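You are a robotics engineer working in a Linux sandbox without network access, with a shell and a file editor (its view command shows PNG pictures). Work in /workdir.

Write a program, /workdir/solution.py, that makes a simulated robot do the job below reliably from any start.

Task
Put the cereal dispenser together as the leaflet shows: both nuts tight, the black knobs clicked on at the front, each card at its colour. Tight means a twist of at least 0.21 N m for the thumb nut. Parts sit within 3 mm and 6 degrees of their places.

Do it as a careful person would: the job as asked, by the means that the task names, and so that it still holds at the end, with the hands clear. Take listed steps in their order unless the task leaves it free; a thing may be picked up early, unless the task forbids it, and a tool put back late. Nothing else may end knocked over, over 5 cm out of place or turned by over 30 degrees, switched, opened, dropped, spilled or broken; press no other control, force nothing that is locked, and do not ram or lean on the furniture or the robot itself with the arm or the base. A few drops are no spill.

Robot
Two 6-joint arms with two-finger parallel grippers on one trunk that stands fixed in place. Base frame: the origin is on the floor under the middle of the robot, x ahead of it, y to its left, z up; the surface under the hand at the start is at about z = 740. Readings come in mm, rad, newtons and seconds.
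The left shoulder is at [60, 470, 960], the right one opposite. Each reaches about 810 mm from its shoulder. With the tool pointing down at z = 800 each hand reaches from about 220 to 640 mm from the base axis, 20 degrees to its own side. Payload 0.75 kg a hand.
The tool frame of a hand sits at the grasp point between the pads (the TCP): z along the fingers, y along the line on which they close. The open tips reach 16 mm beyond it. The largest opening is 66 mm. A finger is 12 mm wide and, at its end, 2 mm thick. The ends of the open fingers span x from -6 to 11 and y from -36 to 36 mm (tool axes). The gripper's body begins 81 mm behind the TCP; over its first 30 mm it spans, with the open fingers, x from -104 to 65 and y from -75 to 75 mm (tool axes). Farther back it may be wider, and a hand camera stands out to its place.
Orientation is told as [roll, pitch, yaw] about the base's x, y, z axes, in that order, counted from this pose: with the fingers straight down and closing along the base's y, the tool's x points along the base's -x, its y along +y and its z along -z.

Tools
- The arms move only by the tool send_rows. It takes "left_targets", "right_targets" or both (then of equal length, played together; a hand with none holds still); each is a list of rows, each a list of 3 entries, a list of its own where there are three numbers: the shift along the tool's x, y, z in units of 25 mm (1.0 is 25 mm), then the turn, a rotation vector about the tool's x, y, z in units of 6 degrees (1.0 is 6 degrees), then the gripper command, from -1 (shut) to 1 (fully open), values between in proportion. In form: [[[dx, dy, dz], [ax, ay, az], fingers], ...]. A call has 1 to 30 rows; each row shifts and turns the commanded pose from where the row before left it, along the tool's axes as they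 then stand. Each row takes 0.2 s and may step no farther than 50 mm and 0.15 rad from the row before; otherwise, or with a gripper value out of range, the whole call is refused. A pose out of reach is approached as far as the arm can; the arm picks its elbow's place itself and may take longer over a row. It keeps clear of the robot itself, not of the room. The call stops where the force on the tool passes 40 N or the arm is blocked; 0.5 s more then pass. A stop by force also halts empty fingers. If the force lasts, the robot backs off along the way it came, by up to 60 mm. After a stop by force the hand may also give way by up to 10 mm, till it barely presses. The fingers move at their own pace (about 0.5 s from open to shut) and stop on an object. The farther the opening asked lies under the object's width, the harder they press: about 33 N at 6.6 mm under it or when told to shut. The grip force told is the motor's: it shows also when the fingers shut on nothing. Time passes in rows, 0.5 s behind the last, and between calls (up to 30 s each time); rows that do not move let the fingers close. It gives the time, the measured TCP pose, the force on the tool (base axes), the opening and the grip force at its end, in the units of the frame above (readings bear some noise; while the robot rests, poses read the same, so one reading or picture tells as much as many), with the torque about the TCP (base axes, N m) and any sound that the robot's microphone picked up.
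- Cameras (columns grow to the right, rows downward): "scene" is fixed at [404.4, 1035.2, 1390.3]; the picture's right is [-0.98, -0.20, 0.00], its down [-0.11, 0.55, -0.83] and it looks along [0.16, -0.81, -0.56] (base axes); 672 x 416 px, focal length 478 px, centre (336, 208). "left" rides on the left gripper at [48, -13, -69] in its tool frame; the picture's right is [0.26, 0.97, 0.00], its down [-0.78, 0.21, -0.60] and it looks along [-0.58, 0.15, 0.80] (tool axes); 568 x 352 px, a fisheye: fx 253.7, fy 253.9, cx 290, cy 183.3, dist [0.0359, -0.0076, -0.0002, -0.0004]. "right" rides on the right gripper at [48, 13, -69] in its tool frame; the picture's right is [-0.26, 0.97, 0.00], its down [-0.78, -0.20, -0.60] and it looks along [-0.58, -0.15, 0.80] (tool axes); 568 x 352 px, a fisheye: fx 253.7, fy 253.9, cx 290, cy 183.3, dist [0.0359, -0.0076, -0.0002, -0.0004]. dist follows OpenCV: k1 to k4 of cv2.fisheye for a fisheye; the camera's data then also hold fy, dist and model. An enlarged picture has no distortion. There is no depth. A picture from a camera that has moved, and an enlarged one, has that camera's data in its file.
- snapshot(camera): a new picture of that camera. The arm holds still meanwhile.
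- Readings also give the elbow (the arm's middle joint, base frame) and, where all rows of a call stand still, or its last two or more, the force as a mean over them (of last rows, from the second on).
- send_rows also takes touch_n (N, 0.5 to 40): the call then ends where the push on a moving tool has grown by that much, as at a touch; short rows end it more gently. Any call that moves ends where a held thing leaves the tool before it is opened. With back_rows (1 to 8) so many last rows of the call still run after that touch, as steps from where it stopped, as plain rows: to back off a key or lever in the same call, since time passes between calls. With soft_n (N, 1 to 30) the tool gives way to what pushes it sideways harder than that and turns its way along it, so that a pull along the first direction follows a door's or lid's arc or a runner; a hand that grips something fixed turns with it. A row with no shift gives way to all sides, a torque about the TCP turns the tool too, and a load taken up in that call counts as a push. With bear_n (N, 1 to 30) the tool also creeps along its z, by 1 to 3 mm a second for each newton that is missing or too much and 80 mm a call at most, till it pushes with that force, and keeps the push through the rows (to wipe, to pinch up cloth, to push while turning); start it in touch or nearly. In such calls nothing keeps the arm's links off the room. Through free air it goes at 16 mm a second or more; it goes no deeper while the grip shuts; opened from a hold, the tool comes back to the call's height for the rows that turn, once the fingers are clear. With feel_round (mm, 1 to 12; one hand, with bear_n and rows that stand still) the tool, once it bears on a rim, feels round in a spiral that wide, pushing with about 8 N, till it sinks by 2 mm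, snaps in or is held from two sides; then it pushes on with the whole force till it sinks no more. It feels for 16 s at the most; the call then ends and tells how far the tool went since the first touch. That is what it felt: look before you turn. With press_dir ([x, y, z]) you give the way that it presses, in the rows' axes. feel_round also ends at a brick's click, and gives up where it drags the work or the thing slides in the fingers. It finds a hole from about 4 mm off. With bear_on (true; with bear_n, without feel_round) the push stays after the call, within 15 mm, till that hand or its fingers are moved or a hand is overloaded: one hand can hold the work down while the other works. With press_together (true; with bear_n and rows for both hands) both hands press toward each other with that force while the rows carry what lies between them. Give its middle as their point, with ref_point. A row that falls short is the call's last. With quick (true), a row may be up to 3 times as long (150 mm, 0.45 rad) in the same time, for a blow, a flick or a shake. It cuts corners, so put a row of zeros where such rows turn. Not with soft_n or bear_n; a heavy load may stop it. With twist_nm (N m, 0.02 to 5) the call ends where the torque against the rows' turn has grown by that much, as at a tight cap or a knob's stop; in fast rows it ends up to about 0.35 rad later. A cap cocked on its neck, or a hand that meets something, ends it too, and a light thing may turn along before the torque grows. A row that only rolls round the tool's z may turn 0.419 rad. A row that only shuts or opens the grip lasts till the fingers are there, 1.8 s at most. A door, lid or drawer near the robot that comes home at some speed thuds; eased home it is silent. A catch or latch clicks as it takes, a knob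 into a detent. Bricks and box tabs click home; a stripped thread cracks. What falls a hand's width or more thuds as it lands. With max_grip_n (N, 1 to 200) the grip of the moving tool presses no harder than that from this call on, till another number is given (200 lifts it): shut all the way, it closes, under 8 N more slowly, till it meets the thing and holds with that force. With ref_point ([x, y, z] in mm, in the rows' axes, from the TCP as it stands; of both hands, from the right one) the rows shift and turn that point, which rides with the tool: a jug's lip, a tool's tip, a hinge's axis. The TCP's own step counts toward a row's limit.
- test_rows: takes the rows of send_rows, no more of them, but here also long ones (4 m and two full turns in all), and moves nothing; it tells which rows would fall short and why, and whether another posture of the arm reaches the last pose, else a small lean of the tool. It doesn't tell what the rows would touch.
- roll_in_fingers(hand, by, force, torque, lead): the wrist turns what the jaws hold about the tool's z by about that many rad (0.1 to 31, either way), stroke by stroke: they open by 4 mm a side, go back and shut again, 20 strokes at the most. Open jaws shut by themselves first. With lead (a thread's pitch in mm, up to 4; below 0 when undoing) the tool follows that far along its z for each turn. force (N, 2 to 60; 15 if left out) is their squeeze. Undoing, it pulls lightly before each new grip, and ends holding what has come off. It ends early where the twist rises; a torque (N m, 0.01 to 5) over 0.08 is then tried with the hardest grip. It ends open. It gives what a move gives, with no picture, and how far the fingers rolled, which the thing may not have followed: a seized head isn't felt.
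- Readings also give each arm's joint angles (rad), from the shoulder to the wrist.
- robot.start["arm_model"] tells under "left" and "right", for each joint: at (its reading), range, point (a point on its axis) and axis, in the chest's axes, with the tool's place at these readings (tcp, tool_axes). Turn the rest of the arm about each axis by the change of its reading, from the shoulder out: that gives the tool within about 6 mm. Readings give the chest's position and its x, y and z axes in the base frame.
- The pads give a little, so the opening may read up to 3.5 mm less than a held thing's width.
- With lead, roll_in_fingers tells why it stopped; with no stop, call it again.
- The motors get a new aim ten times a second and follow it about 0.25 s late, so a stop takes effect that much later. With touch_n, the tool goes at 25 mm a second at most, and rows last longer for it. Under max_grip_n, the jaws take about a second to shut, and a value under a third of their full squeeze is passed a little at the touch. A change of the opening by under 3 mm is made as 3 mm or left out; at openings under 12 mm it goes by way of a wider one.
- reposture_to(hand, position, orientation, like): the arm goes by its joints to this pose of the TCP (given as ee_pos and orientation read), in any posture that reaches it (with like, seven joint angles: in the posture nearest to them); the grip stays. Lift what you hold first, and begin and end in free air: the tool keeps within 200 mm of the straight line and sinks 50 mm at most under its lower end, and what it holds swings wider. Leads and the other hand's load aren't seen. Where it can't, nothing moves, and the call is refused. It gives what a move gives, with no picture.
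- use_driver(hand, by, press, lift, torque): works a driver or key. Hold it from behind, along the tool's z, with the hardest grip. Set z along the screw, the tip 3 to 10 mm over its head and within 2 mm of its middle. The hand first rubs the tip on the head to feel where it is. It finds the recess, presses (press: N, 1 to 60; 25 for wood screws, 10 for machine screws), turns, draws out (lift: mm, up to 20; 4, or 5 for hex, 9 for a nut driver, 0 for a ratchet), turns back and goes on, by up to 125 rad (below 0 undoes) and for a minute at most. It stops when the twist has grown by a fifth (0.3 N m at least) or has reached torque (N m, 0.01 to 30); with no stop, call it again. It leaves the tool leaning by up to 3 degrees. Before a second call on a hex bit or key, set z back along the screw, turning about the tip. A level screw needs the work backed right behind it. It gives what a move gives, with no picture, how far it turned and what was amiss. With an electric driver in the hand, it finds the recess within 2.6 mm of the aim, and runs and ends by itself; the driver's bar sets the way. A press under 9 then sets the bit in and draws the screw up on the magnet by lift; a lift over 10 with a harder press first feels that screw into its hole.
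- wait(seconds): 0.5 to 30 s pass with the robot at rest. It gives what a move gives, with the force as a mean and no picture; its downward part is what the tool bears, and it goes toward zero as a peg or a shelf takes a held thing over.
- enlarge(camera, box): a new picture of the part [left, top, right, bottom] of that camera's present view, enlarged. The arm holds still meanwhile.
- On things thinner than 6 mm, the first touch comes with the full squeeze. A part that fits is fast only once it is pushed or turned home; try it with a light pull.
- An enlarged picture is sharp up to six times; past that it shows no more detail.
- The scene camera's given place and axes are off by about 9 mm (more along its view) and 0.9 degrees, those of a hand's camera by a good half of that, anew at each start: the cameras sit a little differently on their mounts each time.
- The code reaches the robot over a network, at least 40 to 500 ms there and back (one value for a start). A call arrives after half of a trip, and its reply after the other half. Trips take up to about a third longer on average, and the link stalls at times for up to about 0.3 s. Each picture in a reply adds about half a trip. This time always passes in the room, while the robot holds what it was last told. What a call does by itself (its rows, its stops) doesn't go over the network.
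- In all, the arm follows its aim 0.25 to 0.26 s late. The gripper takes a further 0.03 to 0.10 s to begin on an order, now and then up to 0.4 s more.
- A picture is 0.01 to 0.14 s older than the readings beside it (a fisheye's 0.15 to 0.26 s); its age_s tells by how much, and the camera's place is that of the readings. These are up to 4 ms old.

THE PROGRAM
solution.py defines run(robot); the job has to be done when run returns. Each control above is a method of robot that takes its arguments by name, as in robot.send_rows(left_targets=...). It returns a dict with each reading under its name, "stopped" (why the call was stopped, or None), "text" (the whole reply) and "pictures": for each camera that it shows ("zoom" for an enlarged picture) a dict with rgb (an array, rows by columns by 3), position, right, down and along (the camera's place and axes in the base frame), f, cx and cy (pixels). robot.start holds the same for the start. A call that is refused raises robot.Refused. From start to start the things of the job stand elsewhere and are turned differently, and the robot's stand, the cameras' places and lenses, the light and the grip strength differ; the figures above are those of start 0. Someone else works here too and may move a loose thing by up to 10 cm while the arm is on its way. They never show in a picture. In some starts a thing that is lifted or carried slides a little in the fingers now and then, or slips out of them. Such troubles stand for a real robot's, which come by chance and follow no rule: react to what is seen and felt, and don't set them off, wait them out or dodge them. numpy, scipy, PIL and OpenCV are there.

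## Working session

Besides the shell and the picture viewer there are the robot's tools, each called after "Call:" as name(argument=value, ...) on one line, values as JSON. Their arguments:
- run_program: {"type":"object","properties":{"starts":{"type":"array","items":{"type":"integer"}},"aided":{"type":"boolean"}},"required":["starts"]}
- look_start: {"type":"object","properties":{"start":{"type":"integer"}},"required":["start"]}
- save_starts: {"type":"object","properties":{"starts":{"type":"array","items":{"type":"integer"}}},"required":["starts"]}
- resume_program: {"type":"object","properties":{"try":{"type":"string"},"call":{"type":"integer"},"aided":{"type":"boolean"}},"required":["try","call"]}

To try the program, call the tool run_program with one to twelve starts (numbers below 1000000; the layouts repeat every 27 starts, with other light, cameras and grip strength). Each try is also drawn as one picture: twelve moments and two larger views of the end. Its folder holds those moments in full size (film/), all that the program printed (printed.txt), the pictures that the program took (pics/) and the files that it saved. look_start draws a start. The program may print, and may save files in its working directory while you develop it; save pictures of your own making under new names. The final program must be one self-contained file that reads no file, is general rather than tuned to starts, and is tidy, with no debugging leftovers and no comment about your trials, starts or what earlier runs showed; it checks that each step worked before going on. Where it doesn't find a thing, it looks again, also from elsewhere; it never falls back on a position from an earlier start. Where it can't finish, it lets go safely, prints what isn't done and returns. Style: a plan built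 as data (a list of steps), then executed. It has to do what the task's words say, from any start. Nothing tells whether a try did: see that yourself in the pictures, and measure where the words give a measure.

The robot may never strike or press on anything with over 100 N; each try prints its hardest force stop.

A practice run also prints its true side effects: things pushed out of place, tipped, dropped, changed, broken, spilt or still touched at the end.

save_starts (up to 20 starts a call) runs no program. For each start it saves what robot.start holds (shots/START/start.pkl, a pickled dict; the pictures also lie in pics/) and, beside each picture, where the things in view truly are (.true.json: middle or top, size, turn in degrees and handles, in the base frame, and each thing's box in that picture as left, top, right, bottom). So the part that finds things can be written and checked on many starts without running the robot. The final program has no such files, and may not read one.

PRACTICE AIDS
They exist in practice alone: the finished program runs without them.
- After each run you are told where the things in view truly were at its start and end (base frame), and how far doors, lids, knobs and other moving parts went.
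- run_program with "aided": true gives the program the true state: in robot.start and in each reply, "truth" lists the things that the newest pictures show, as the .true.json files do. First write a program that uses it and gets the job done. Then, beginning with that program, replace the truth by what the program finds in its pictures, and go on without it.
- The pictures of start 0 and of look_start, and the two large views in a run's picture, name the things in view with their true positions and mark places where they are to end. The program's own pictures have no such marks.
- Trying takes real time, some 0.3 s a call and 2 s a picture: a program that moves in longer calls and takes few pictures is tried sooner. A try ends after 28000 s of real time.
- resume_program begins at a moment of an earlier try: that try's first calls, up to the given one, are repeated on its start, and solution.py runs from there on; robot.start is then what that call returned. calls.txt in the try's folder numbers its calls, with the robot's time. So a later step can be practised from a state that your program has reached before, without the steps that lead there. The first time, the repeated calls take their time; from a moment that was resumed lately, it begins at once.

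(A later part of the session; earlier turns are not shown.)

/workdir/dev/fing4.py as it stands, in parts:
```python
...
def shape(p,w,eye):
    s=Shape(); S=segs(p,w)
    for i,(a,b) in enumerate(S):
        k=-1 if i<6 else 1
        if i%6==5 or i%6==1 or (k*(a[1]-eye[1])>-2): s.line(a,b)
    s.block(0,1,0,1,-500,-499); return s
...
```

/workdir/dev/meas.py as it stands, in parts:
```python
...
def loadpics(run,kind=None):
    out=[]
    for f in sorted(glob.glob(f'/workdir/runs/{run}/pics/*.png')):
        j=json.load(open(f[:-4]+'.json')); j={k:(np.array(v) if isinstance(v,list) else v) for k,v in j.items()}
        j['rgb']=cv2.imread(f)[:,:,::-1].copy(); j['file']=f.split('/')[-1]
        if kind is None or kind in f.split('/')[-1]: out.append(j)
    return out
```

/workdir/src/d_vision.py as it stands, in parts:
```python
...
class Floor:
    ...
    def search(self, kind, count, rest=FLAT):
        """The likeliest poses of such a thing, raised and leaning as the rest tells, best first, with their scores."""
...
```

Call:
run_program(starts=[120,121,122,123,124,125,126,127,128,129,130,131])

```text
start 120: the program ran to its end; ended at 1613 s after 1004 calls; force stops 0; side effects: none; picture: runs/057_start120/film.png
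truly, at the start (base frame, mm): cereal stand middle [478.0, -21.0, 806.0], turned -88.0 degrees; crumb pan middle [281.0, -30.0, 749.0], turned -87.0 degrees; bridge board middle [361.0, -20.0, 746.0], turned -90.0 degrees; cereal chute middle [434.0, 191.0, 782.0], turned -86.0 degrees; paddle wheel middle [301.0, 215.0, 760.0], turned -75.0 degrees; cereal hopper middle [555.0, 230.0, 789.0], turned -115.0 degrees; hopper lid middle [313.0, 354.0, 756.0], turned 156.0 degrees; cereal chute middle [622.0, -3.0, 782.0], turned -59.0 degrees; paddle wheel middle [311.0, -257.0, 760.0], turned -110.0 degrees; cereal hopper middle [664.0, -247.0, 789.0], turned 153.0 degrees; hopper lid middle [628.0, -460.0, 756.0], turned 151.0 degrees; name card middle [344.0, -431.0, 766.0], turned -63.0 degrees; name card middle [387.0, -410.0, 766.0], turned -63.0 degrees; thumb nut middle [276.0, 109.0, 747.0], turned -110.0 degrees; wheel knob middle [440.0, 278.0, 751.0], turned -76.0 degrees; thumb nut middle [267.0, -338.0, 747.0], turned -15.0 degrees
truly, at the end (base frame, mm): cereal stand middle [434.0, -6.0, 806.0], turned -87.0 degrees; crumb pan middle [455.0, -6.0, 756.0], turned -87.0 degrees; bridge board middle [454.0, -4.0, 851.0], turned -87.0 degrees; cereal chute middle [452.0, 53.0, 875.0], turned -87.0 degrees; paddle wheel middle [444.0, 52.0, 888.0], turned -87.0 degrees; cereal hopper middle [453.0, 53.0, 958.0], turned -177.0 degrees; hopper lid middle [453.0, 52.0, 1016.0], turned 93.0 degrees; cereal chute middle [458.0, -62.0, 875.0], turned -87.0 degrees; paddle wheel middle [449.0, -63.0, 888.0], turned -87.0 degrees; cereal hopper middle [458.0, -62.0, 958.0], turned -177.0 degrees; hopper lid middle [457.0, -62.0, 1016.0], turned -177.0 degrees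; name card middle [378.0, 49.0, 769.0], turned -88.0 degrees; name card middle [383.0, -65.0, 769.0], turned -88.0 degrees; thumb nut middle [449.0, 120.0, 864.0], turned -109.0 degrees; wheel knob middle [412.0, -65.0, 888.0], turned -87.0 degrees; thumb nut middle [460.0, -130.0, 864.0], turned 10.0 degrees
stand within reach: the left arm stopped: stopped in row 6 (left hand): the held thing left the tool; the commanded pose is now the measured one
A thumb nut is tight with 0.31 N m.
A thumb nut is tight with 0.35 N m.
The cereal dispenser is put together.

start 121: the program ran to its end; ended at 2250 s after 1263 calls; force stops 0; side effects: none; picture: runs/057_start121/film.png
truly, at the start (base frame, mm): cereal stand middle [647.0, -92.0, 806.0], turned -7.0 degrees; crumb pan middle [320.0, 6.0, 749.0], turned -91.0 degrees; bridge board middle [412.0, -100.0, 746.0], turned -90.0 degrees; cereal chute middle [335.0, 265.0, 782.0], turned -82.0 degrees; paddle wheel middle [390.0, 153.0, 760.0], turned -90.0 degrees; cereal hopper middle [598.0, 180.0, 789.0], turned -99.0 degrees; hopper lid middle [577.0, 331.0, 756.0], turned -124.0 degrees; cereal chute middle [505.0, -283.0, 782.0], turned 64.0 degrees; paddle wheel middle [342.0, -294.0, 760.0], turned -87.0 degrees; cereal hopper middle [691.0, -284.0, 789.0], turned -122.0 degrees; hopper lid middle [673.0, -423.0, 756.0], turned -96.0 degrees; name card middle [475.0, -487.0, 766.0], turned -75.0 degrees; name card middle [521.0, -475.0, 766.0], turned -75.0 degrees; thumb nut middle [304.0, 183.0, 747.0], turned 100.0 degrees; wheel knob middle [431.0, 236.0, 751.0], turned 63.0 degrees; thumb nut middle [350.0, -218.0, 747.0], turned -94.0 degrees
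truly, at the end (base frame, mm): cereal stand middle [426.0, 0.0, 806.0], turned -88.0 degrees; crumb pan middle [447.0, 0.0, 756.0], turned -88.0 degrees; bridge board middle [447.0, 1.0, 851.0], turned -88.0 degrees; cereal chute middle [445.0, 59.0, 875.0], turned -88.0 degrees; paddle wheel middle [436.0, 59.0, 888.0], turned -88.0 degrees; cereal hopper middle [445.0, 58.0, 958.0], turned -88.0 degrees; hopper lid middle [445.0, 58.0, 1016.0], turned -178.0 degrees; cereal chute middle [449.0, -57.0, 875.0], turned 91.0 degrees; cereal hopper middle [449.0, -57.0, 958.0], turned -89.0 degrees; hopper lid middle [450.0, -56.0, 1016.0], turned -89.0 degrees; name card middle [370.0, 57.0, 769.0], turned -88.0 degrees; name card middle [375.0, -59.0, 769.0], turned -88.0 degrees; thumb nut middle [442.0, 126.0, 864.0], turned 132.0 degrees; wheel knob middle [404.0, -58.0, 888.0], turned -89.0 degrees; thumb nut middle [451.0, -124.0, 864.0], turned -65.0 degrees; wheel knob middle [399.0, 57.0, 888.0], turned 92.0 degrees
A thumb nut is tight with 0.35 N m.
A thumb nut is tight with 0.34 N m.
The cereal dispenser is put together.

start 122: the program ran to its end; ended at 1569 s after 1104 calls; force stops 0; side effects: none; picture: runs/057_start122/film.png
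truly, at the start (base frame, mm): cereal stand middle [607.0, -53.0, 806.0], turned -87.0 degrees; crumb pan middle [353.0, -41.0, 749.0], turned -91.0 degrees; bridge board middle [462.0, -73.0, 746.0], turned -98.0 degrees; cereal chute middle [395.0, 325.0, 782.0], turned -118.0 degrees; paddle wheel middle [424.0, 144.0, 760.0], turned -58.0 degrees; cereal hopper middle [638.0, 163.0, 789.0], turned -96.0 degrees; hopper lid middle [644.0, 313.0, 756.0], turned -124.0 degrees; cereal chute middle [750.0, -191.0, 782.0], turned 26.0 degrees; paddle wheel middle [515.0, -351.0, 760.0], turned -81.0 degrees; cereal hopper middle [640.0, -330.0, 789.0], turned -106.0 degrees; hopper lid middle [665.0, -501.0, 756.0], turned 163.0 degrees; name card middle [449.0, -443.0, 766.0], turned -86.0 degrees; name card middle [497.0, -439.0, 766.0], turned -86.0 degrees; thumb nut middle [425.0, 219.0, 747.0], turned 88.0 degrees; wheel knob middle [504.0, 242.0, 751.0], turned -80.0 degrees; thumb nut middle [370.0, -211.0, 747.0], turned -72.0 degrees
truly, at the end (base frame, mm): cereal stand middle [417.0, -10.0, 806.0], turned -89.0 degrees; crumb pan middle [436.0, -10.0, 756.0], turned -89.0 degrees; bridge board middle [438.0, -10.0, 851.0], turned -89.0 degrees; cereal chute middle [438.0, 48.0, 875.0], turned -89.0 degrees; paddle wheel middle [429.0, 48.0, 888.0], turned -89.0 degrees; cereal hopper middle [438.0, 47.0, 958.0], turned -89.0 degrees; hopper lid middle [438.0, 46.0, 1016.0], turned -179.0 degrees; cereal chute middle [439.0, -68.0, 875.0], turned 91.0 degrees; paddle wheel middle [431.0, -69.0, 888.0], turned -89.0 degrees; cereal hopper middle [440.0, -68.0, 958.0], turned -90.0 degrees; hopper lid middle [440.0, -67.0, 1016.0], turned -180.0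 degrees; name card middle [362.0, 48.0, 769.0], turned -89.0 degrees; name card middle [364.0, -68.0, 769.0], turned -89.0 degrees; thumb nut middle [436.0, 116.0, 864.0], turned -6.0 degrees; wheel knob middle [393.0, -69.0, 888.0], turned 90.0 degrees; thumb nut middle [438.0, -134.0, 864.0], turned -50.0 degrees
stand within reach: the pan has been moved
A thumb nut is tight with 0.40 N m.
A thumb nut is tight with 0.38 N m.
The cereal dispenser is put together.

start 123: the program ran to its end; ended at 1746 s after 1223 calls; force stops 0; side effects: none; picture: runs/057_start123/film.png
truly, at the start (base frame, mm): cereal stand middle [632.0, -151.0, 806.0], turned 11.0 degrees; crumb pan middle [318.0, -188.0, 749.0], turned -97.0 degrees; bridge board middle [411.0, -185.0, 746.0], turned -93.0 degrees; cereal chute middle [548.0, 48.0, 782.0], turned -100.0 degrees; paddle wheel middle [453.0, 13.0, 760.0], turned -79.0 degrees; cereal hopper middle [353.0, 199.0, 789.0], turned -125.0 degrees; hopper lid middle [572.0, 287.0, 756.0], turned -141.0 degrees; cereal chute middle [324.0, -488.0, 782.0], turned -177.0 degrees; paddle wheel middle [379.0, -419.0, 760.0], turned -90.0 degrees; cereal hopper middle [655.0, -412.0, 789.0], turned 172.0 degrees; hopper lid middle [714.0, -592.0, 756.0], turned -13.0 degrees; name card middle [451.0, -584.0, 766.0], turned -56.0 degrees; name card middle [491.0, -558.0, 766.0], turned -56.0 degrees; thumb nut middle [334.0, -28.0, 747.0], turned -41.0 degrees; wheel knob middle [464.0, 101.0, 751.0], turned -65.0 degrees; thumb nut middle [298.0, -366.0, 747.0], turned -2.0 degrees
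truly, at the end (base frame, mm): cereal stand middle [424.0, -20.0, 806.0], turned -92.0 degrees; crumb pan middle [445.0, -20.0, 756.0], turned -91.0 degrees; bridge board middle [444.0, -20.0, 851.0], turned -92.0 degrees; cereal chute middle [447.0, 37.0, 875.0], turned -92.0 degrees; paddle wheel middle [438.0, 37.0, 888.0], turned -92.0 degrees; cereal hopper middle [447.0, 37.0, 958.0], turned 89.0 degrees; hopper lid middle [447.0, 36.0, 1016.0], turned -91.0 degrees; cereal chute middle [443.0, -78.0, 875.0], turned -92.0 degrees; paddle wheel middle [435.0, -78.0, 888.0], turned -92.0 degrees; cereal hopper middle [443.0, -78.0, 958.0], turned 178.0 degrees; hopper lid middle [443.0, -77.0, 1016.0], turned 88.0 degrees; name card middle [372.0, 39.0, 769.0], turned -92.0 degrees; name card middle [369.0, -76.0, 769.0], turned -92.0 degrees; thumb nut middle [448.0, 104.0, 864.0], turned -53.0 degrees; wheel knob middle [397.0, -77.0, 888.0], turned 88.0 degrees; thumb nut middle [440.0, -146.0, 864.0], turned 22.0 degrees
stand within reach: the bridge has been moved
A thumb nut is tight with 0.32 N m.
A thumb nut is tight with 0.28 N m.
The cereal dispenser is put together.

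start 124: the program ran to its end; ended at 1752 s after 1077 calls; force stops 0; side effects: none; picture: runs/057_start124/film.png
truly, at the start (base frame, mm): cereal stand middle [485.0, 80.0, 806.0], turned -90.0 degrees; crumb pan middle [261.0, 73.0, 749.0], turned -91.0 degrees; bridge board middle [352.0, 75.0, 746.0], turned -94.0 degrees; cereal chute middle [640.0, 101.0, 782.0], turned -136.0 degrees; paddle wheel middle [371.0, 263.0, 760.0], turned -90.0 degrees; cereal hopper middle [540.0, 312.0, 789.0], turned -97.0 degrees; hopper lid middle [486.0, 446.0, 756.0], turned -67.0 degrees; cereal chute middle [640.0, -13.0, 782.0], turned -125.0 degrees; paddle wheel middle [343.0, -134.0, 760.0], turned -92.0 degrees; cereal hopper middle [615.0, -169.0, 789.0], turned 125.0 degrees; hopper lid middle [569.0, -355.0, 756.0], turned -114.0 degrees; name card middle [320.0, -331.0, 766.0], turned -91.0 degrees; name card middle [368.0, -332.0, 766.0], turned -91.0 degrees; thumb nut middle [256.0, 260.0, 747.0], turned -112.0 degrees; wheel knob middle [359.0, 347.0, 751.0], turned 160.0 degrees; thumb nut middle [250.0, -124.0, 747.0], turned -97.0 degrees
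truly, at the end (base frame, mm): cereal stand middle [421.0, 13.0, 806.0], turned -92.0 degrees; crumb pan middle [441.0, 13.0, 756.0], turned -93.0 degrees; bridge board middle [441.0, 13.0, 851.0], turned 88.0 degrees; cereal chute middle [444.0, 70.0, 875.0], turned -93.0 degrees; paddle wheel middle [436.0, 71.0, 888.0], turned -93.0 degrees; cereal hopper middle [445.0, 70.0, 958.0], turned -93.0 degrees; hopper lid middle [445.0, 70.0, 1016.0], turned 177.0 degrees; cereal chute middle [440.0, -45.0, 875.0], turned -93.0 degrees; paddle wheel middle [430.0, -44.0, 888.0], turned -93.0 degrees; cereal hopper middle [440.0, -46.0, 958.0], turned 178.0 degrees; hopper lid middle [440.0, -45.0, 1016.0], turned -93.0 degrees; name card middle [369.0, 74.0, 769.0], turned -92.0 degrees; name card middle [364.0, -42.0, 769.0], turned -93.0 degrees; thumb nut middle [446.0, 137.0, 864.0], turned -126.0 degrees; wheel knob middle [393.0, -42.0, 888.0], turned 87.0 degrees; thumb nut middle [436.0, -113.0, 864.0], turned -128.0 degrees
first thumb nut on its stud: the nut has shifted in the fingers
A thumb nut is tight with 0.35 N m.
A thumb nut is tight with 0.36 N m.
The cereal dispenser is put together.

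start 125: the program ran to its end; ended at 1754 s after 1061 calls; force stops 0; side effects: none; picture: runs/057_start125/film.png
truly, at the start (base frame, mm): cereal stand middle [485.0, 80.0, 806.0], turned -90.0 degrees; crumb pan middle [273.0, 80.0, 749.0], turned -90.0 degrees; bridge board middle [366.0, 61.0, 746.0], turned -93.0 degrees; cereal chute middle [423.0, 342.0, 782.0], turned 174.0 degrees; paddle wheel middle [297.0, 314.0, 760.0], turned -104.0 degrees; cereal hopper middle [579.0, 314.0, 789.0], turned 177.0 degrees; hopper lid middle [483.0, 517.0, 756.0], turned 31.0 degrees; cereal chute middle [569.0, -122.0, 782.0], turned -139.0 degrees; paddle wheel middle [374.0, -139.0, 760.0], turned -89.0 degrees; cereal hopper middle [645.0, 84.0, 789.0], turned 140.0 degrees; hopper lid middle [648.0, -342.0, 756.0], turned 89.0 degrees; name card middle [323.0, -327.0, 766.0], turned -58.0 degrees; name card middle [363.0, -302.0, 766.0], turned -58.0 degrees; thumb nut middle [266.0, 231.0, 747.0], turned -107.0 degrees; wheel knob middle [425.0, 265.0, 751.0], turned 143.0 degrees; thumb nut middle [259.0, -93.0, 747.0], turned 98.0 degrees
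truly, at the end (base frame, mm): cereal stand middle [428.0, 13.0, 806.0], turned -93.0 degrees; crumb pan middle [448.0, 13.0, 756.0], turned -93.0 degrees; bridge board middle [448.0, 12.0, 851.0], turned -93.0 degrees; cereal chute middle [451.0, 69.0, 875.0], turned -93.0 degrees; paddle wheel middle [443.0, 70.0, 888.0], turned -93.0 degrees; cereal hopper middle [451.0, 69.0, 958.0], turned 177.0 degrees; hopper lid middle [451.0, 69.0, 1016.0], turned -93.0 degrees; cereal chute middle [445.0, -46.0, 875.0], turned -93.0 degrees; paddle wheel middle [436.0, -46.0, 888.0], turned -93.0 degrees; cereal hopper middle [445.0, -46.0, 958.0], turned 87.0 degrees; hopper lid middle [446.0, -45.0, 1016.0], turned 87.0 degrees; name card middle [376.0, 74.0, 769.0], turned -93.0 degrees; name card middle [371.0, -43.0, 769.0], turned -93.0 degrees; thumb nut middle [453.0, 137.0, 864.0], turned -114.0 degrees; wheel knob middle [399.0, -44.0, 888.0], turned 87.0 degrees; thumb nut middle [442.0, -113.0, 864.0], turned 53.0 degrees
A thumb nut is tight with 0.30 N m.
A thumb nut is tight with 0.37 N m.
The cereal dispenser is put together.

start 126: the program ran to its end; ended at 2011 s after 1236 calls; force stops 0; side effects: none; picture: runs/057_start126/film.png
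truly, at the start (base frame, mm): cereal stand middle [589.0, -166.0, 806.0], turned 155.0 degrees; crumb pan middle [275.0, -112.0, 749.0], turned -85.0 degrees; bridge board middle [365.0, -111.0, 746.0], turned -92.0 degrees; cereal chute middle [435.0, 88.0, 782.0], turned -116.0 degrees; paddle wheel middle [332.0, 88.0, 760.0], turned -108.0 degrees; cereal hopper middle [561.0, 34.0, 789.0], turned 173.0 degrees; hopper lid middle [522.0, 291.0, 756.0], turned 63.0 degrees; cereal chute middle [353.0, -588.0, 782.0], turned 24.0 degrees; paddle wheel middle [363.0, -299.0, 760.0], turned -87.0 degrees; cereal hopper middle [559.0, -377.0, 789.0], turned 79.0 degrees; hopper lid middle [614.0, -552.0, 756.0], turned 105.0 degrees; name card middle [267.0, -431.0, 766.0], turned -74.0 degrees; name card middle [313.0, -418.0, 766.0], turned -74.0 degrees; thumb nut middle [250.0, 32.0, 747.0], turned -87.0 degrees; wheel knob middle [362.0, 201.0, 751.0], turned -116.0 degrees; thumb nut middle [274.0, -278.0, 747.0], turned -122.0 degrees
truly, at the end (base frame, mm): cereal stand middle [423.0, -14.0, 806.0], turned -88.0 degrees; crumb pan middle [443.0, -13.0, 756.0], turned -88.0 degrees; bridge board middle [443.0, -13.0, 851.0], turned 92.0 degrees; cereal chute middle [441.0, 45.0, 875.0], turned -87.0 degrees; paddle wheel middle [433.0, 45.0, 888.0], turned -87.0 degrees; cereal hopper middle [442.0, 44.0, 958.0], turned 3.0 degrees; hopper lid middle [442.0, 44.0, 1016.0], turned 92.0 degrees; cereal chute middle [445.0, -70.0, 875.0], turned 92.0 degrees; paddle wheel middle [436.0, -71.0, 888.0], turned -87.0 degrees; cereal hopper middle [446.0, -70.0, 958.0], turned 92.0 degrees; hopper lid middle [446.0, -69.0, 1016.0], turned -178.0 degrees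; name card middle [367.0, 41.0, 769.0], turned -88.0 degrees; name card middle [371.0, -74.0, 769.0], turned -88.0 degrees; thumb nut middle [439.0, 111.0, 864.0], turned -65.0 degrees; wheel knob middle [399.0, -72.0, 888.0], turned 93.0 degrees; thumb nut middle [447.0, -139.0, 864.0], turned -123.0 degrees
A thumb nut is tight with 0.29 N m.
A thumb nut is tight with 0.38 N m.
second lid on its hopper: the lid has been moved
The cereal dispenser is put together.

start 127: the program ran to its end; ended at 1618 s after 1107 calls; force stops 0; side effects: none; picture: runs/057_start127/film.png
truly, at the start (base frame, mm): cereal stand middle [580.0, 40.0, 806.0], turned 176.0 degrees; crumb pan middle [282.0, 31.0, 749.0], turned -90.0 degrees; bridge board middle [376.0, 58.0, 746.0], turned -88.0 degrees; cereal chute middle [310.0, 420.0, 782.0], turned 23.0 degrees; paddle wheel middle [318.0, 320.0, 760.0], turned -68.0 degrees; cereal hopper middle [548.0, 245.0, 789.0], turned -172.0 degrees; hopper lid middle [444.0, 425.0, 756.0], turned -69.0 degrees; cereal chute middle [313.0, -253.0, 782.0], turned 24.0 degrees; paddle wheel middle [401.0, -145.0, 760.0], turned -97.0 degrees; cereal hopper middle [615.0, -129.0, 789.0], turned 56.0 degrees; hopper lid middle [638.0, -296.0, 756.0], turned -129.0 degrees; name card middle [397.0, -349.0, 766.0], turned -74.0 degrees; name card middle [443.0, -335.0, 766.0], turned -74.0 degrees; thumb nut middle [316.0, 236.0, 747.0], turned 163.0 degrees; wheel knob middle [386.0, 248.0, 751.0], turned -175.0 degrees; thumb nut middle [252.0, -183.0, 747.0], turned 4.0 degrees
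truly, at the end (base frame, mm): cereal stand middle [418.0, 5.0, 806.0], turned -91.0 degrees; crumb pan middle [438.0, 4.0, 756.0], turned -92.0 degrees; bridge board middle [438.0, 5.0, 851.0], turned -91.0 degrees; cereal chute middle [439.0, 63.0, 875.0], turned 89.0 degrees; paddle wheel middle [430.0, 64.0, 888.0], turned -91.0 degrees; cereal hopper middle [440.0, 63.0, 958.0], turned 179.0 degrees; hopper lid middle [439.0, 63.0, 1016.0], turned 179.0 degrees; cereal chute middle [437.0, -53.0, 875.0], turned -91.0 degrees; paddle wheel middle [429.0, -53.0, 888.0], turned -92.0 degrees; cereal hopper middle [438.0, -53.0, 958.0], turned 89.0 degrees; hopper lid middle [438.0, -52.0, 1016.0], turned -91.0 degrees; name card middle [365.0, 65.0, 769.0], turned -91.0 degrees; name card middle [363.0, -51.0, 769.0], turned -91.0 degrees; thumb nut middle [440.0, 130.0, 864.0], turned 157.0 degrees; wheel knob middle [392.0, -52.0, 888.0], turned 88.0 degrees; thumb nut middle [435.0, -120.0, 864.0], turned -21.0 degrees
A thumb nut is tight with 0.31 N m.
A thumb nut is tight with 0.29 N m.
The cereal dispenser is put together.

start 128: the program ran to its end; ended at 1868 s after 1229 calls; force stops 1, the hardest at 40 N; side effects: none; picture: runs/057_start128/film.png
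truly, at the start (base frame, mm): cereal stand middle [648.0, -175.0, 806.0], turned -37.0 degrees; crumb pan middle [321.0, -195.0, 749.0], turned -86.0 degrees; bridge board middle [426.0, -196.0, 746.0], turned -92.0 degrees; cereal chute middle [515.0, 294.0, 782.0], turned -172.0 degrees; paddle wheel middle [395.0, 28.0, 760.0], turned -62.0 degrees; cereal hopper middle [616.0, 65.0, 789.0], turned -95.0 degrees; hopper lid middle [388.0, 218.0, 756.0], turned 12.0 degrees; cereal chute middle [575.0, -407.0, 782.0], turned 79.0 degrees; paddle wheel middle [340.0, -411.0, 760.0], turned -97.0 degrees; cereal hopper middle [724.0, -434.0, 789.0], turned -106.0 degrees; hopper lid middle [649.0, -599.0, 756.0], turned 93.0 degrees; name card middle [453.0, -545.0, 766.0], turned -77.0 degrees; name card middle [500.0, -534.0, 766.0], turned -77.0 degrees; thumb nut middle [298.0, 42.0, 747.0], turned -175.0 degrees; wheel knob middle [400.0, 107.0, 751.0], turned -104.0 degrees; thumb nut middle [292.0, -346.0, 747.0], turned -162.0 degrees
truly, at the end (base frame, mm): cereal stand middle [431.0, -3.0, 806.0], turned -89.0 degrees; crumb pan middle [451.0, -2.0, 756.0], turned -89.0 degrees; bridge board middle [451.0, -3.0, 851.0], turned -89.0 degrees; cereal chute middle [450.0, 55.0, 875.0], turned -90.0 degrees; paddle wheel middle [439.0, 55.0, 888.0], turned -90.0 degrees; cereal hopper middle [450.0, 55.0, 958.0], turned -90.0 degrees; hopper lid middle [451.0, 54.0, 1016.0], turned 90.0 degrees; cereal chute middle [452.0, -60.0, 875.0], turned 91.0 degrees; paddle wheel middle [443.0, -60.0, 888.0], turned -90.0 degrees; cereal hopper middle [453.0, -60.0, 958.0], turned -89.0 degrees; hopper lid middle [453.0, -59.0, 1016.0], turned -179.0 degrees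; name card middle [376.0, 55.0, 769.0], turned -89.0 degrees; name card middle [378.0, -61.0, 769.0], turned -89.0 degrees; thumb nut middle [448.0, 123.0, 864.0], turned -155.0 degrees; wheel knob middle [405.0, -60.0, 888.0], turned 90.0 degrees; thumb nut middle [453.0, -127.0, 864.0], turned -172.0 degrees
A thumb nut is tight with 0.28 N m.
A thumb nut is tight with 0.35 N m.
first wheel in its chute: a pose is out of reach
second lid on its hopper: the right arm stopped: stopped in row 5 (right hand): the held thing left the tool; the commanded pose is now the measured one
The cereal dispenser is put together.

start 129: the program ran to its end; ended at 1643 s after 1138 calls; force stops 0; side effects: none; picture: runs/057_start129/film.png
truly, at the start (base frame, mm): cereal stand middle [613.0, -130.0, 806.0], turned 9.0 degrees; crumb pan middle [269.0, -135.0, 749.0], turned -81.0 degrees; bridge board middle [379.0, -114.0, 746.0], turned -97.0 degrees; cereal chute middle [432.0, 96.0, 782.0], turned -86.0 degrees; paddle wheel middle [322.0, 148.0, 760.0], turned -85.0 degrees; cereal hopper middle [539.0, 108.0, 789.0], turned 4.0 degrees; hopper lid middle [402.0, 301.0, 756.0], turned 41.0 degrees; cereal chute middle [584.0, -274.0, 782.0], turned -117.0 degrees; paddle wheel middle [402.0, -338.0, 760.0], turned -71.0 degrees; cereal hopper middle [572.0, -412.0, 789.0], turned 88.0 degrees; hopper lid middle [467.0, -547.0, 756.0], turned 71.0 degrees; name card middle [264.0, -458.0, 766.0], turned -72.0 degrees; name card middle [310.0, -443.0, 766.0], turned -72.0 degrees; thumb nut middle [287.0, 9.0, 747.0], turned -122.0 degrees; wheel knob middle [451.0, 169.0, 751.0], turned -91.0 degrees; thumb nut middle [254.0, -332.0,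 747.0], turned -66.0 degrees
truly, at the end (base frame, mm): cereal stand middle [422.0, 17.0, 806.0], turned -87.0 degrees; crumb pan middle [442.0, 19.0, 756.0], turned -86.0 degrees; bridge board middle [443.0, 17.0, 851.0], turned -87.0 degrees; cereal chute middle [440.0, 74.0, 875.0], turned -87.0 degrees; paddle wheel middle [431.0, 74.0, 888.0], turned -87.0 degrees; cereal hopper middle [440.0, 75.0, 958.0], turned 3.0 degrees; hopper lid middle [440.0, 74.0, 1016.0], turned 93.0 degrees; cereal chute middle [447.0, -41.0, 875.0], turned -87.0 degrees; paddle wheel middle [438.0, -41.0, 888.0], turned -87.0 degrees; cereal hopper middle [447.0, -41.0, 958.0], turned 93.0 degrees; hopper lid middle [447.0, -40.0, 1016.0], turned -177.0 degrees; name card middle [365.0, 72.0, 769.0], turned -87.0 degrees; name card middle [371.0, -45.0, 769.0], turned -87.0 degrees; thumb nut middle [435.0, 142.0, 864.0], turned -93.0 degrees; wheel knob middle [400.0, -44.0, 888.0], turned 93.0 degrees; thumb nut middle [449.0, -107.0, 864.0], turned -127.0 degrees
A thumb nut is tight with 0.40 N m.
A thumb nut is tight with 0.42 N m.
The cereal dispenser is put together.

start 130: the program ran to its end; ended at 2021 s after 1333 calls; force stops 0; side effects: none; picture: runs/057_start130/film.png
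truly, at the start (base frame, mm): cereal stand middle [629.0, -75.0, 806.0], turned -34.0 degrees; crumb pan middle [323.0, -70.0, 749.0], turned -90.0 degrees; bridge board middle [401.0, -62.0, 746.0], turned -88.0 degrees; cereal chute middle [609.0, 350.0, 782.0], turned -48.0 degrees; paddle wheel middle [337.0, 147.0, 760.0], turned -81.0 degrees; cereal hopper middle [565.0, 169.0, 789.0], turned 164.0 degrees; hopper lid middle [472.0, 332.0, 756.0], turned -30.0 degrees; cereal chute middle [356.0, -401.0, 782.0], turned -19.0 degrees; paddle wheel middle [403.0, -283.0, 760.0], turned -75.0 degrees; cereal hopper middle [621.0, -324.0, 789.0], turned 11.0 degrees; hopper lid middle [630.0, -483.0, 756.0], turned 162.0 degrees; name card middle [449.0, -425.0, 766.0], turned -99.0 degrees; name card middle [496.0, -433.0, 766.0], turned -99.0 degrees; thumb nut middle [312.0, 70.0, 747.0], turned -46.0 degrees; wheel knob middle [420.0, 229.0, 751.0], turned -86.0 degrees; thumb nut middle [299.0, -222.0, 747.0], turned 157.0 degrees
truly, at the end (base frame, mm): cereal stand middle [418.0, 6.0, 806.0], turned -88.0 degrees; crumb pan middle [439.0, 8.0, 756.0], turned -88.0 degrees; bridge board middle [439.0, 8.0, 851.0], turned -88.0 degrees; cereal chute middle [438.0, 66.0, 875.0], turned -88.0 degrees; paddle wheel middle [430.0, 66.0, 888.0], turned -89.0 degrees; cereal hopper middle [438.0, 66.0, 958.0], turned -178.0 degrees; hopper lid middle [438.0, 65.0, 1016.0], turned 2.0 degrees; cereal chute middle [441.0, -50.0, 875.0], turned -89.0 degrees; paddle wheel middle [433.0, -50.0, 888.0], turned -88.0 degrees; cereal hopper middle [441.0, -50.0, 958.0], turned 2.0 degrees; hopper lid middle [441.0, -49.0, 1016.0], turned -178.0 degrees; name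 card middle [362.0, 64.0, 769.0], turned -88.0 degrees; name card middle [366.0, -54.0, 769.0], turned -88.0 degrees; thumb nut middle [434.0, 132.0, 864.0], turned 11.0 degrees; wheel knob middle [395.0, -51.0, 888.0], turned 92.0 degrees; thumb nut middle [441.0, -118.0, 864.0], turned 145.0 degrees
A thumb nut is tight with 0.29 N m.
A thumb nut is tight with 0.45 N m.
The cereal dispenser is put together.

start 131: the program ran to its end; ended at 1672 s after 1144 calls; force stops 0; side effects: none; picture: runs/057_start131/film.png
truly, at the start (base frame, mm): cereal stand middle [579.0, -24.0, 806.0], turned 26.0 degrees; crumb pan middle [288.0, -17.0, 749.0], turned 90.0 degrees; bridge board middle [361.0, -20.0, 746.0], turned -90.0 degrees; cereal chute middle [510.0, 144.0, 782.0], turned 178.0 degrees; paddle wheel middle [404.0, 180.0, 760.0], turned -116.0 degrees; cereal hopper middle [327.0, 319.0, 789.0], turned -71.0 degrees; hopper lid middle [577.0, 353.0, 756.0], turned -16.0 degrees; cereal chute middle [347.0, -313.0, 782.0], turned 73.0 degrees; paddle wheel middle [311.0, -225.0, 760.0], turned -84.0 degrees; cereal hopper middle [602.0, -250.0, 789.0], turned -98.0 degrees; hopper lid middle [684.0, -396.0, 756.0], turned 52.0 degrees; name card middle [401.0, -405.0, 766.0], turned -92.0 degrees; name card middle [449.0, -407.0, 766.0], turned -92.0 degrees; thumb nut middle [247.0, 133.0, 747.0], turned -111.0 degrees; wheel knob middle [456.0, 327.0, 751.0], turned -102.0 degrees; thumb nut middle [276.0, -155.0, 747.0], turned -98.0 degrees
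truly, at the end (base frame, mm): cereal stand middle [420.0, 5.0, 806.0], turned -88.0 degrees; crumb pan middle [439.0, 6.0, 756.0], turned -88.0 degrees; bridge board middle [440.0, 5.0, 851.0], turned 92.0 degrees; cereal chute middle [439.0, 63.0, 875.0], turned -88.0 degrees; paddle wheel middle [429.0, 63.0, 888.0], turned -88.0 degrees; cereal hopper middle [439.0, 63.0, 958.0], turned -88.0 degrees; hopper lid middle [439.0, 63.0, 1016.0], turned -88.0 degrees; cereal chute middle [443.0, -53.0, 875.0], turned 92.0 degrees; paddle wheel middle [433.0, -53.0, 888.0], turned -87.0 degrees; cereal hopper middle [443.0, -52.0, 958.0], turned -88.0 degrees; hopper lid middle [443.0, -52.0, 1016.0], turned 92.0 degrees; name card middle [365.0, 62.0, 769.0], turned -88.0 degrees; name card middle [369.0, -55.0, 769.0], turned -88.0 degrees; thumb nut middle [436.0, 131.0, 864.0], turned -91.0 degrees; wheel knob middle [395.0, -55.0, 888.0], turned 93.0 degrees; thumb nut middle [445.0, -119.0, 864.0], turned -126.0 degrees
A thumb nut is tight with 0.36 N m.
A thumb nut is tight with 0.43 N m.
The cereal dispenser is put together.
```

```bash
cd /workdir && ls runs/057_start120 runs/057_start120/film && python3 - <<'E'
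from PIL import Image
im=Image.open('runs/057_start120/film.png'); print(im.size)
E
df -h /workdir | tail -1
```

```text
runs/057_start120:
calls.txt
film
film.png
pics
printed.txt
solution.py

runs/057_start120/film:
00_0s.png
01_40s.png
02_115s.png
03_165s.png
04_240s.png
05_388s.png
06_534s.png
07_819s.png
08_958s.png
09_1122s.png
10_1391s.png
11_1613s.png
(1280, 1000)
/dev/vda        252G   24G   58G  30% /
```

View /workdir/runs/057_start128/film.png

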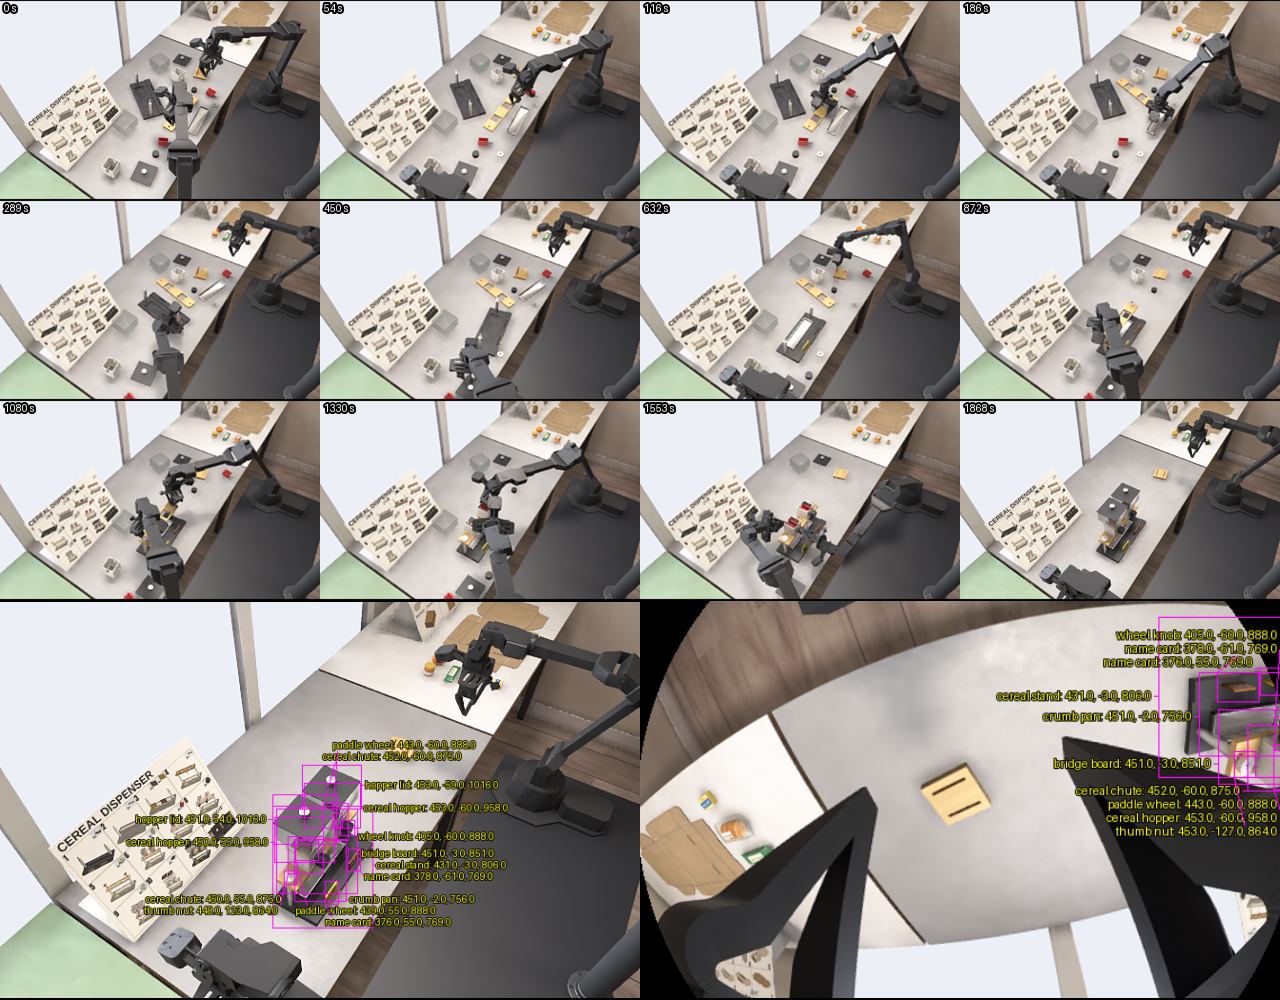

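```bash
cd /workdir && ls runs/057_start120/pics | grep png | tail -12; cat src/n_steps.py
```

```text
938_zoom.png
959_left.png
960_zoom.png
963_left.png
964_zoom.png
967_left.png
968_left.png
978_left.png
982_left.png
983_zoom.png
985_left.png
986_zoom.png
# ------------------------------------------------------------------------------------------------
# The steps, and the plan.
# ------------------------------------------------------------------------------------------------

LEFT, RIGHT, MIDDLE = -1, 1, 0


def seated(w, kind, side):
    """The part of this kind that is in its place on this side of the stand."""
    stand = w.of(STAND)[0]
    parts = (thing for thing in w.of(kind) if kind.count == 1 or apply(inv(stand.T), thing.middle)[0] * side > 0)
    return next((thing for thing in parts if thing.done or thing is stand), None)


def seat_for(w, kind, side):
    """Where a part belongs. It is told in the axes of the stand, from the part that it sits on."""
    on, where, *sizes = {
        PAN: (STAND, (0, AXIS, 7), 7, 1.0, 1.2),
        CARD: (STAND, (side * STATION, SLOT, 8), 12, 0.5),
        BRIDGE: (STAND, (0, AXIS, POST_TOP), STUD_TOP - POST_TOP, 0.6),
        NUT: (STAND, (side * POST, AXIS, BRIDGE_TOP + THREAD), STUD_TOP - BRIDGE_TOP - THREAD, 0.1),
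        CHUTE: (BRIDGE, (side * STATION, 0, CHUTE_FOOT - POST_TOP), 24, 0.5),
        WHEEL: (CHUTE, (0, -PADDLES, 35), 49, 1.5, 10.0),
        KNOB: (CHUTE, (0, -PADDLES - SHAFT / 2 + SOCKET, 55), SOCKET, 0.5),
        HOPPER: (CHUTE, (0, 0, 76), 8, 0.5),
        LID: (HOPPER, (0, 0, 98 - 7.7), 7.7, 1.5),
    }[kind]
    base = seated(w, on, side)
    turn = round(yaw_of(inv(base.T) @ w.of(STAND)[0].T) / (math.pi / 2)) * math.pi / 2
    return Seat(base, pose(R=rz(turn)) @ pose(where, rx(math.pi / 2 * (kind is KNOB))), *sizes)


def next_part(w, kind):
    """The part of this kind to fit next, and its seat: in the order and on the sides that are easiest on the whole."""
    parts = sorted((thing for thing in w.of(kind) if not thing.done), key=lambda thing: thing.parent is None)
    seats = [seat_for(w, kind, side) for side in ((LEFT, RIGHT) if kind.count > 1 else (MIDDLE,)) if not seated(w, kind, side)]
    if len(parts) == 1:
        return parts[0], seats[0]
    ways = {thing: holds(w, thing)[:120] for thing in parts}

    def effort(thing, seat):
        direct = [way[0] for way in seating_ways(w, thing, ways[thing], seat)]
        return min(direct + [9 + norm(thing.middle - seat.T[:3, 3]) / 500])

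    def in_all(order, places):
        with supposing(order[0], places[0].T):
            second = effort(order[1], places[1])
        return effort(order[0], places[0]) + second

    orders = [parts] if parts[0].parent else [parts, parts[::-1]]
    order, places = min(itertools.product(orders, [seats, seats[::-1]]), key=lambda choice: in_all(*choice))
    return order[0], places[0]


def fit_part(w, kind):
    insert(w, *fetch(w, *next_part(w, kind)))


def fit_knob(w):
    knob, seat = next_part(w, KNOB)
    clear_behind(w, seat)
    click_on(w, *fetch(w, knob, seat))


def tighten_nut(w, side):
    print(f"A thumb nut is tight with {tighten(w, seated(w, NUT, side)):.2f} N m.")


def shades(w, things, points):
    """The colours at these points of each thing, on a scale that brightness shifts evenly."""
    middle = np.mean([apply(thing.T, spot).mean(0) for thing, spot in zip(things, points)], 0)
    views = [zoom(w, None, middle, 110)]
    for arm in sorted(w.arms, key=lambda arm: norm(arm.shoulder - middle)):
        if not arm.held and watch(w, arm, middle):
            views = observe(w, list(dict.fromkeys(things)), middle, 100, [arm, None])[1]
            break
    for view in filter(None, views):
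        colours = [w.recall(view).colour(apply(thing.T, spot), thing.body, w.bodies([thing]))
                   for thing, spot in zip(things, points)]
        if all(colour is not None for colour in colours):
            note("colours", things[0].kind.name, view_name(w, view), *colours)  #dbg
            return np.log(np.array(colours) + 22)
    raise Trouble(f"the colours on the {things[0].kind.name} were not seen")


def match_cards(w):
    """Learn on which side of the stand each card belongs, from its colour and those of the labels."""
    across = np.linspace(-25, 25, 13)
    face = np.array(list(itertools.product(across, (-2.1, 2.1), (26, 30, 34, 38))))
    label = np.array(list(itertools.product(across, (-65.3,), (7.5, 9, 11, 13, 14.5))))
    cards = shades(w, w.of(CARD), [face, face])
    labels = shades(w, w.of(STAND) * 2, [label + (side * STATION, 0, 0) for side in (LEFT, RIGHT)])
    differences = [pair[0] - pair[1] - 0.7 * (pair[0] - pair[1]).mean() for pair in (cards, labels)]
    note("card differences", *differences)  #dbg
    w.cards = dict(zip((LEFT, RIGHT), w.of(CARD)[::1 if differences[0] @ differences[1] > 0 else -1]))


def fit_card(w, side):
    insert(w, *fetch(w, w.cards[side], seat_for(w, CARD, side)))


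def clear_hands(w):
    for arm in sorted(w.arms, key=lambda arm: -arm.T[2, 3]):
        travel(w, arm, parked(arm))


def look_over(w):
    """With the hands away, see that the parts which show are still in their places."""
    clear_hands(w)
    stand = w.of(STAND)[0]
    parts = [thing for thing in w.riding(stand) if thing.kind in (BRIDGE, LID)]
    w.loosen(stand, ON_TABLE[0], 0.4 * ON_TABLE[1])
    for thing in parts:
        w.loosen(thing, 1.0, 1.0)
    cameras = [None] + [arm for arm in w.arms if watch(w, arm, stand.middle + 120 * UP)]
    matches = observe(w, [stand, *parts], stand.middle + 90 * UP, 190, cameras)[0][1:]
    note("last look", np.round(matches, 2), *[(offset(t, t.seat) * [1, 1, 1, 57, 57, 57]).round(1) for t in parts])  #dbg
    clear_hands(w)
    for thing, match in zip(parts, matches):
        if match < SEEN or not is_seated(thing, thing.seat):
            raise Trouble(f"the {thing.kind.name} was not seen in its place")


def recover(w, trouble):
    """Get the hands out of whatever went wrong, and find again what has slipped out of them."""
    failed, w.trying = [w.trying] if w.trying else [], None
    for arm in w.arms:
        arm.rest()
        thing = arm.held
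        if thing and holding(arm, thing.grip):
            failed.append((thing, arm, thing.grip))
            continue
        arm.held = None
        if arm.opening < 1:
            arm.grip(min(WIDE, arm.width + 16))
        if thing:
            w.rest(thing, thing.T, 3, 3).missing = True
    for thing, *hold in () if isinstance(trouble, Moved) else failed:
        thing.failed += (tuple(hold),)
    for thing in w.things:
        if thing.missing:
            find_again(w, thing, fallen=True)
    for thing in w.things:
        set_upright(w, thing)


@dataclass
class Step:
    name: str
    action: object
    details: tuple = ()


def both(name, action):
    return [Step(f"{word} {name}", action, (side,)) for word, side in (("left", LEFT), ("right", RIGHT))]


def two(name, action, *details):
    return [Step(f"{word} {name}", action, details) for word in ("first", "second")]


PLAN = [
    Step("finding the parts", survey),
    Step("stand within reach", bring_stand),
    Step("crumb pan in its recess", fit_part, (PAN,)),
    Step("telling the cards' colours", match_cards),
    *both("card in its slot", fit_card),
    Step("bridge on the posts", fit_part, (BRIDGE,)),
    *two("thumb nut on its stud", fit_part, NUT),
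    *both("thumb nut tight", tighten_nut),
    *two("chute in the bridge", fit_part, CHUTE),
    *two("wheel in its chute", fit_part, WHEEL),
    *two("knob clicked on", fit_knob),
    *two("hopper on its chute", fit_part, HOPPER),
    *two("lid on its hopper", fit_part, LID),
    Step("last look, with the hands clear", look_over),
]


def perform(w, step):
    """Do a step, trying again after trouble. Tells whether it is done."""
    last = None
    for _ in range(12):
        try:
            if last:
                recover(w, last)
            step.action(w, *step.details)
            return True
        except (Trouble, w.robot.Refused, np.linalg.LinAlgError) as trouble:
            print(f"{step.name}: {trouble}")
            if isinstance(last, Lost) and isinstance(trouble, Lost):
                break
            last = trouble
            note("TROUBLE", step.name, trouble)  #dbg
    return False


def give_up(w):
    """Let go of things safely, and take the hands away."""
    for action in (empty_hands, clear_hands):
        perform(w, Step("letting go", action))


def run(robot):
    w = World(robot)
    for k, step in enumerate(PLAN):
        if not perform(w, step):
            give_up(w)
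            print("Not done: " + "; ".join(step.name for step in PLAN[k:]))
            return
    print("The cereal dispenser is put together.")
```

```bash
cd /workdir && cat > dev/ends.py <<'E'
import sys,glob,os,json,re
import numpy as np,cv2
run=sys.argv[1]; ims=[]
for d in sorted(glob.glob(f'/workdir/runs/{run}_start*')):
    ps=sorted(glob.glob(d+'/pics/*.png'),key=lambda p:int(os.path.basename(p).split('_')[0]))
    ps=[p for p in ps if re.search('left|right',os.path.basename(p))]
    im=cv2.imread(ps[-1]); h,w=im.shape[:2]
    im=cv2.resize(im[40:340,150:430],None,fx=1.4,fy=1.4,interpolation=cv2.INTER_CUBIC)
    im=(255*(im/255.)**.7).astype(np.uint8)
    cv2.putText(im,d[-3:]+' '+os.path.basename(ps[-1]),(5,20),0,.6,(0,0,255),2); ims.append(im)
while len(ims)%4: ims.append(ims[0]*0)
cv2.imwrite('/tmp/ends.png',np.vstack([np.hstack(ims[i:i+4]) for i in range(0,len(ims),4)]))
E
python3 dev/ends.py 057; ls runs/057_start120/pics | grep png | sort -n | tail -5; tail -22 runs/057_start120/calls.txt | cut -c1-120
```

```text
1053_zoom.png
1054_zoom.png
1060_zoom.png
1061_left.png
1062_right.png
983 1568.3 s send_rows
984 1569.6 s send_rows
985 1571.5 s send_rows
986 1573.0 s send_rows
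987 1574.5 s send_rows
988 1574.7 s snapshot
989 1575.1 s enlarge
990 1575.4 s enlarge
991 1577.0 s send_rows
992 1579.2 s send_rows
993 1579.4 s snapshot
994 1579.7 s enlarge
995 1580.1 s enlarge
996 1585.3 s send_rows
997 1590.4 s send_rows
998 1595.5 s send_rows
999 1600.7 s send_rows
1000 1605.8 s send_rows
1001 1606.1 s enlarge
1002 1606.4 s snapshot
1003 1606.7 s snapshot
1004 1612.5 s send_rows
```

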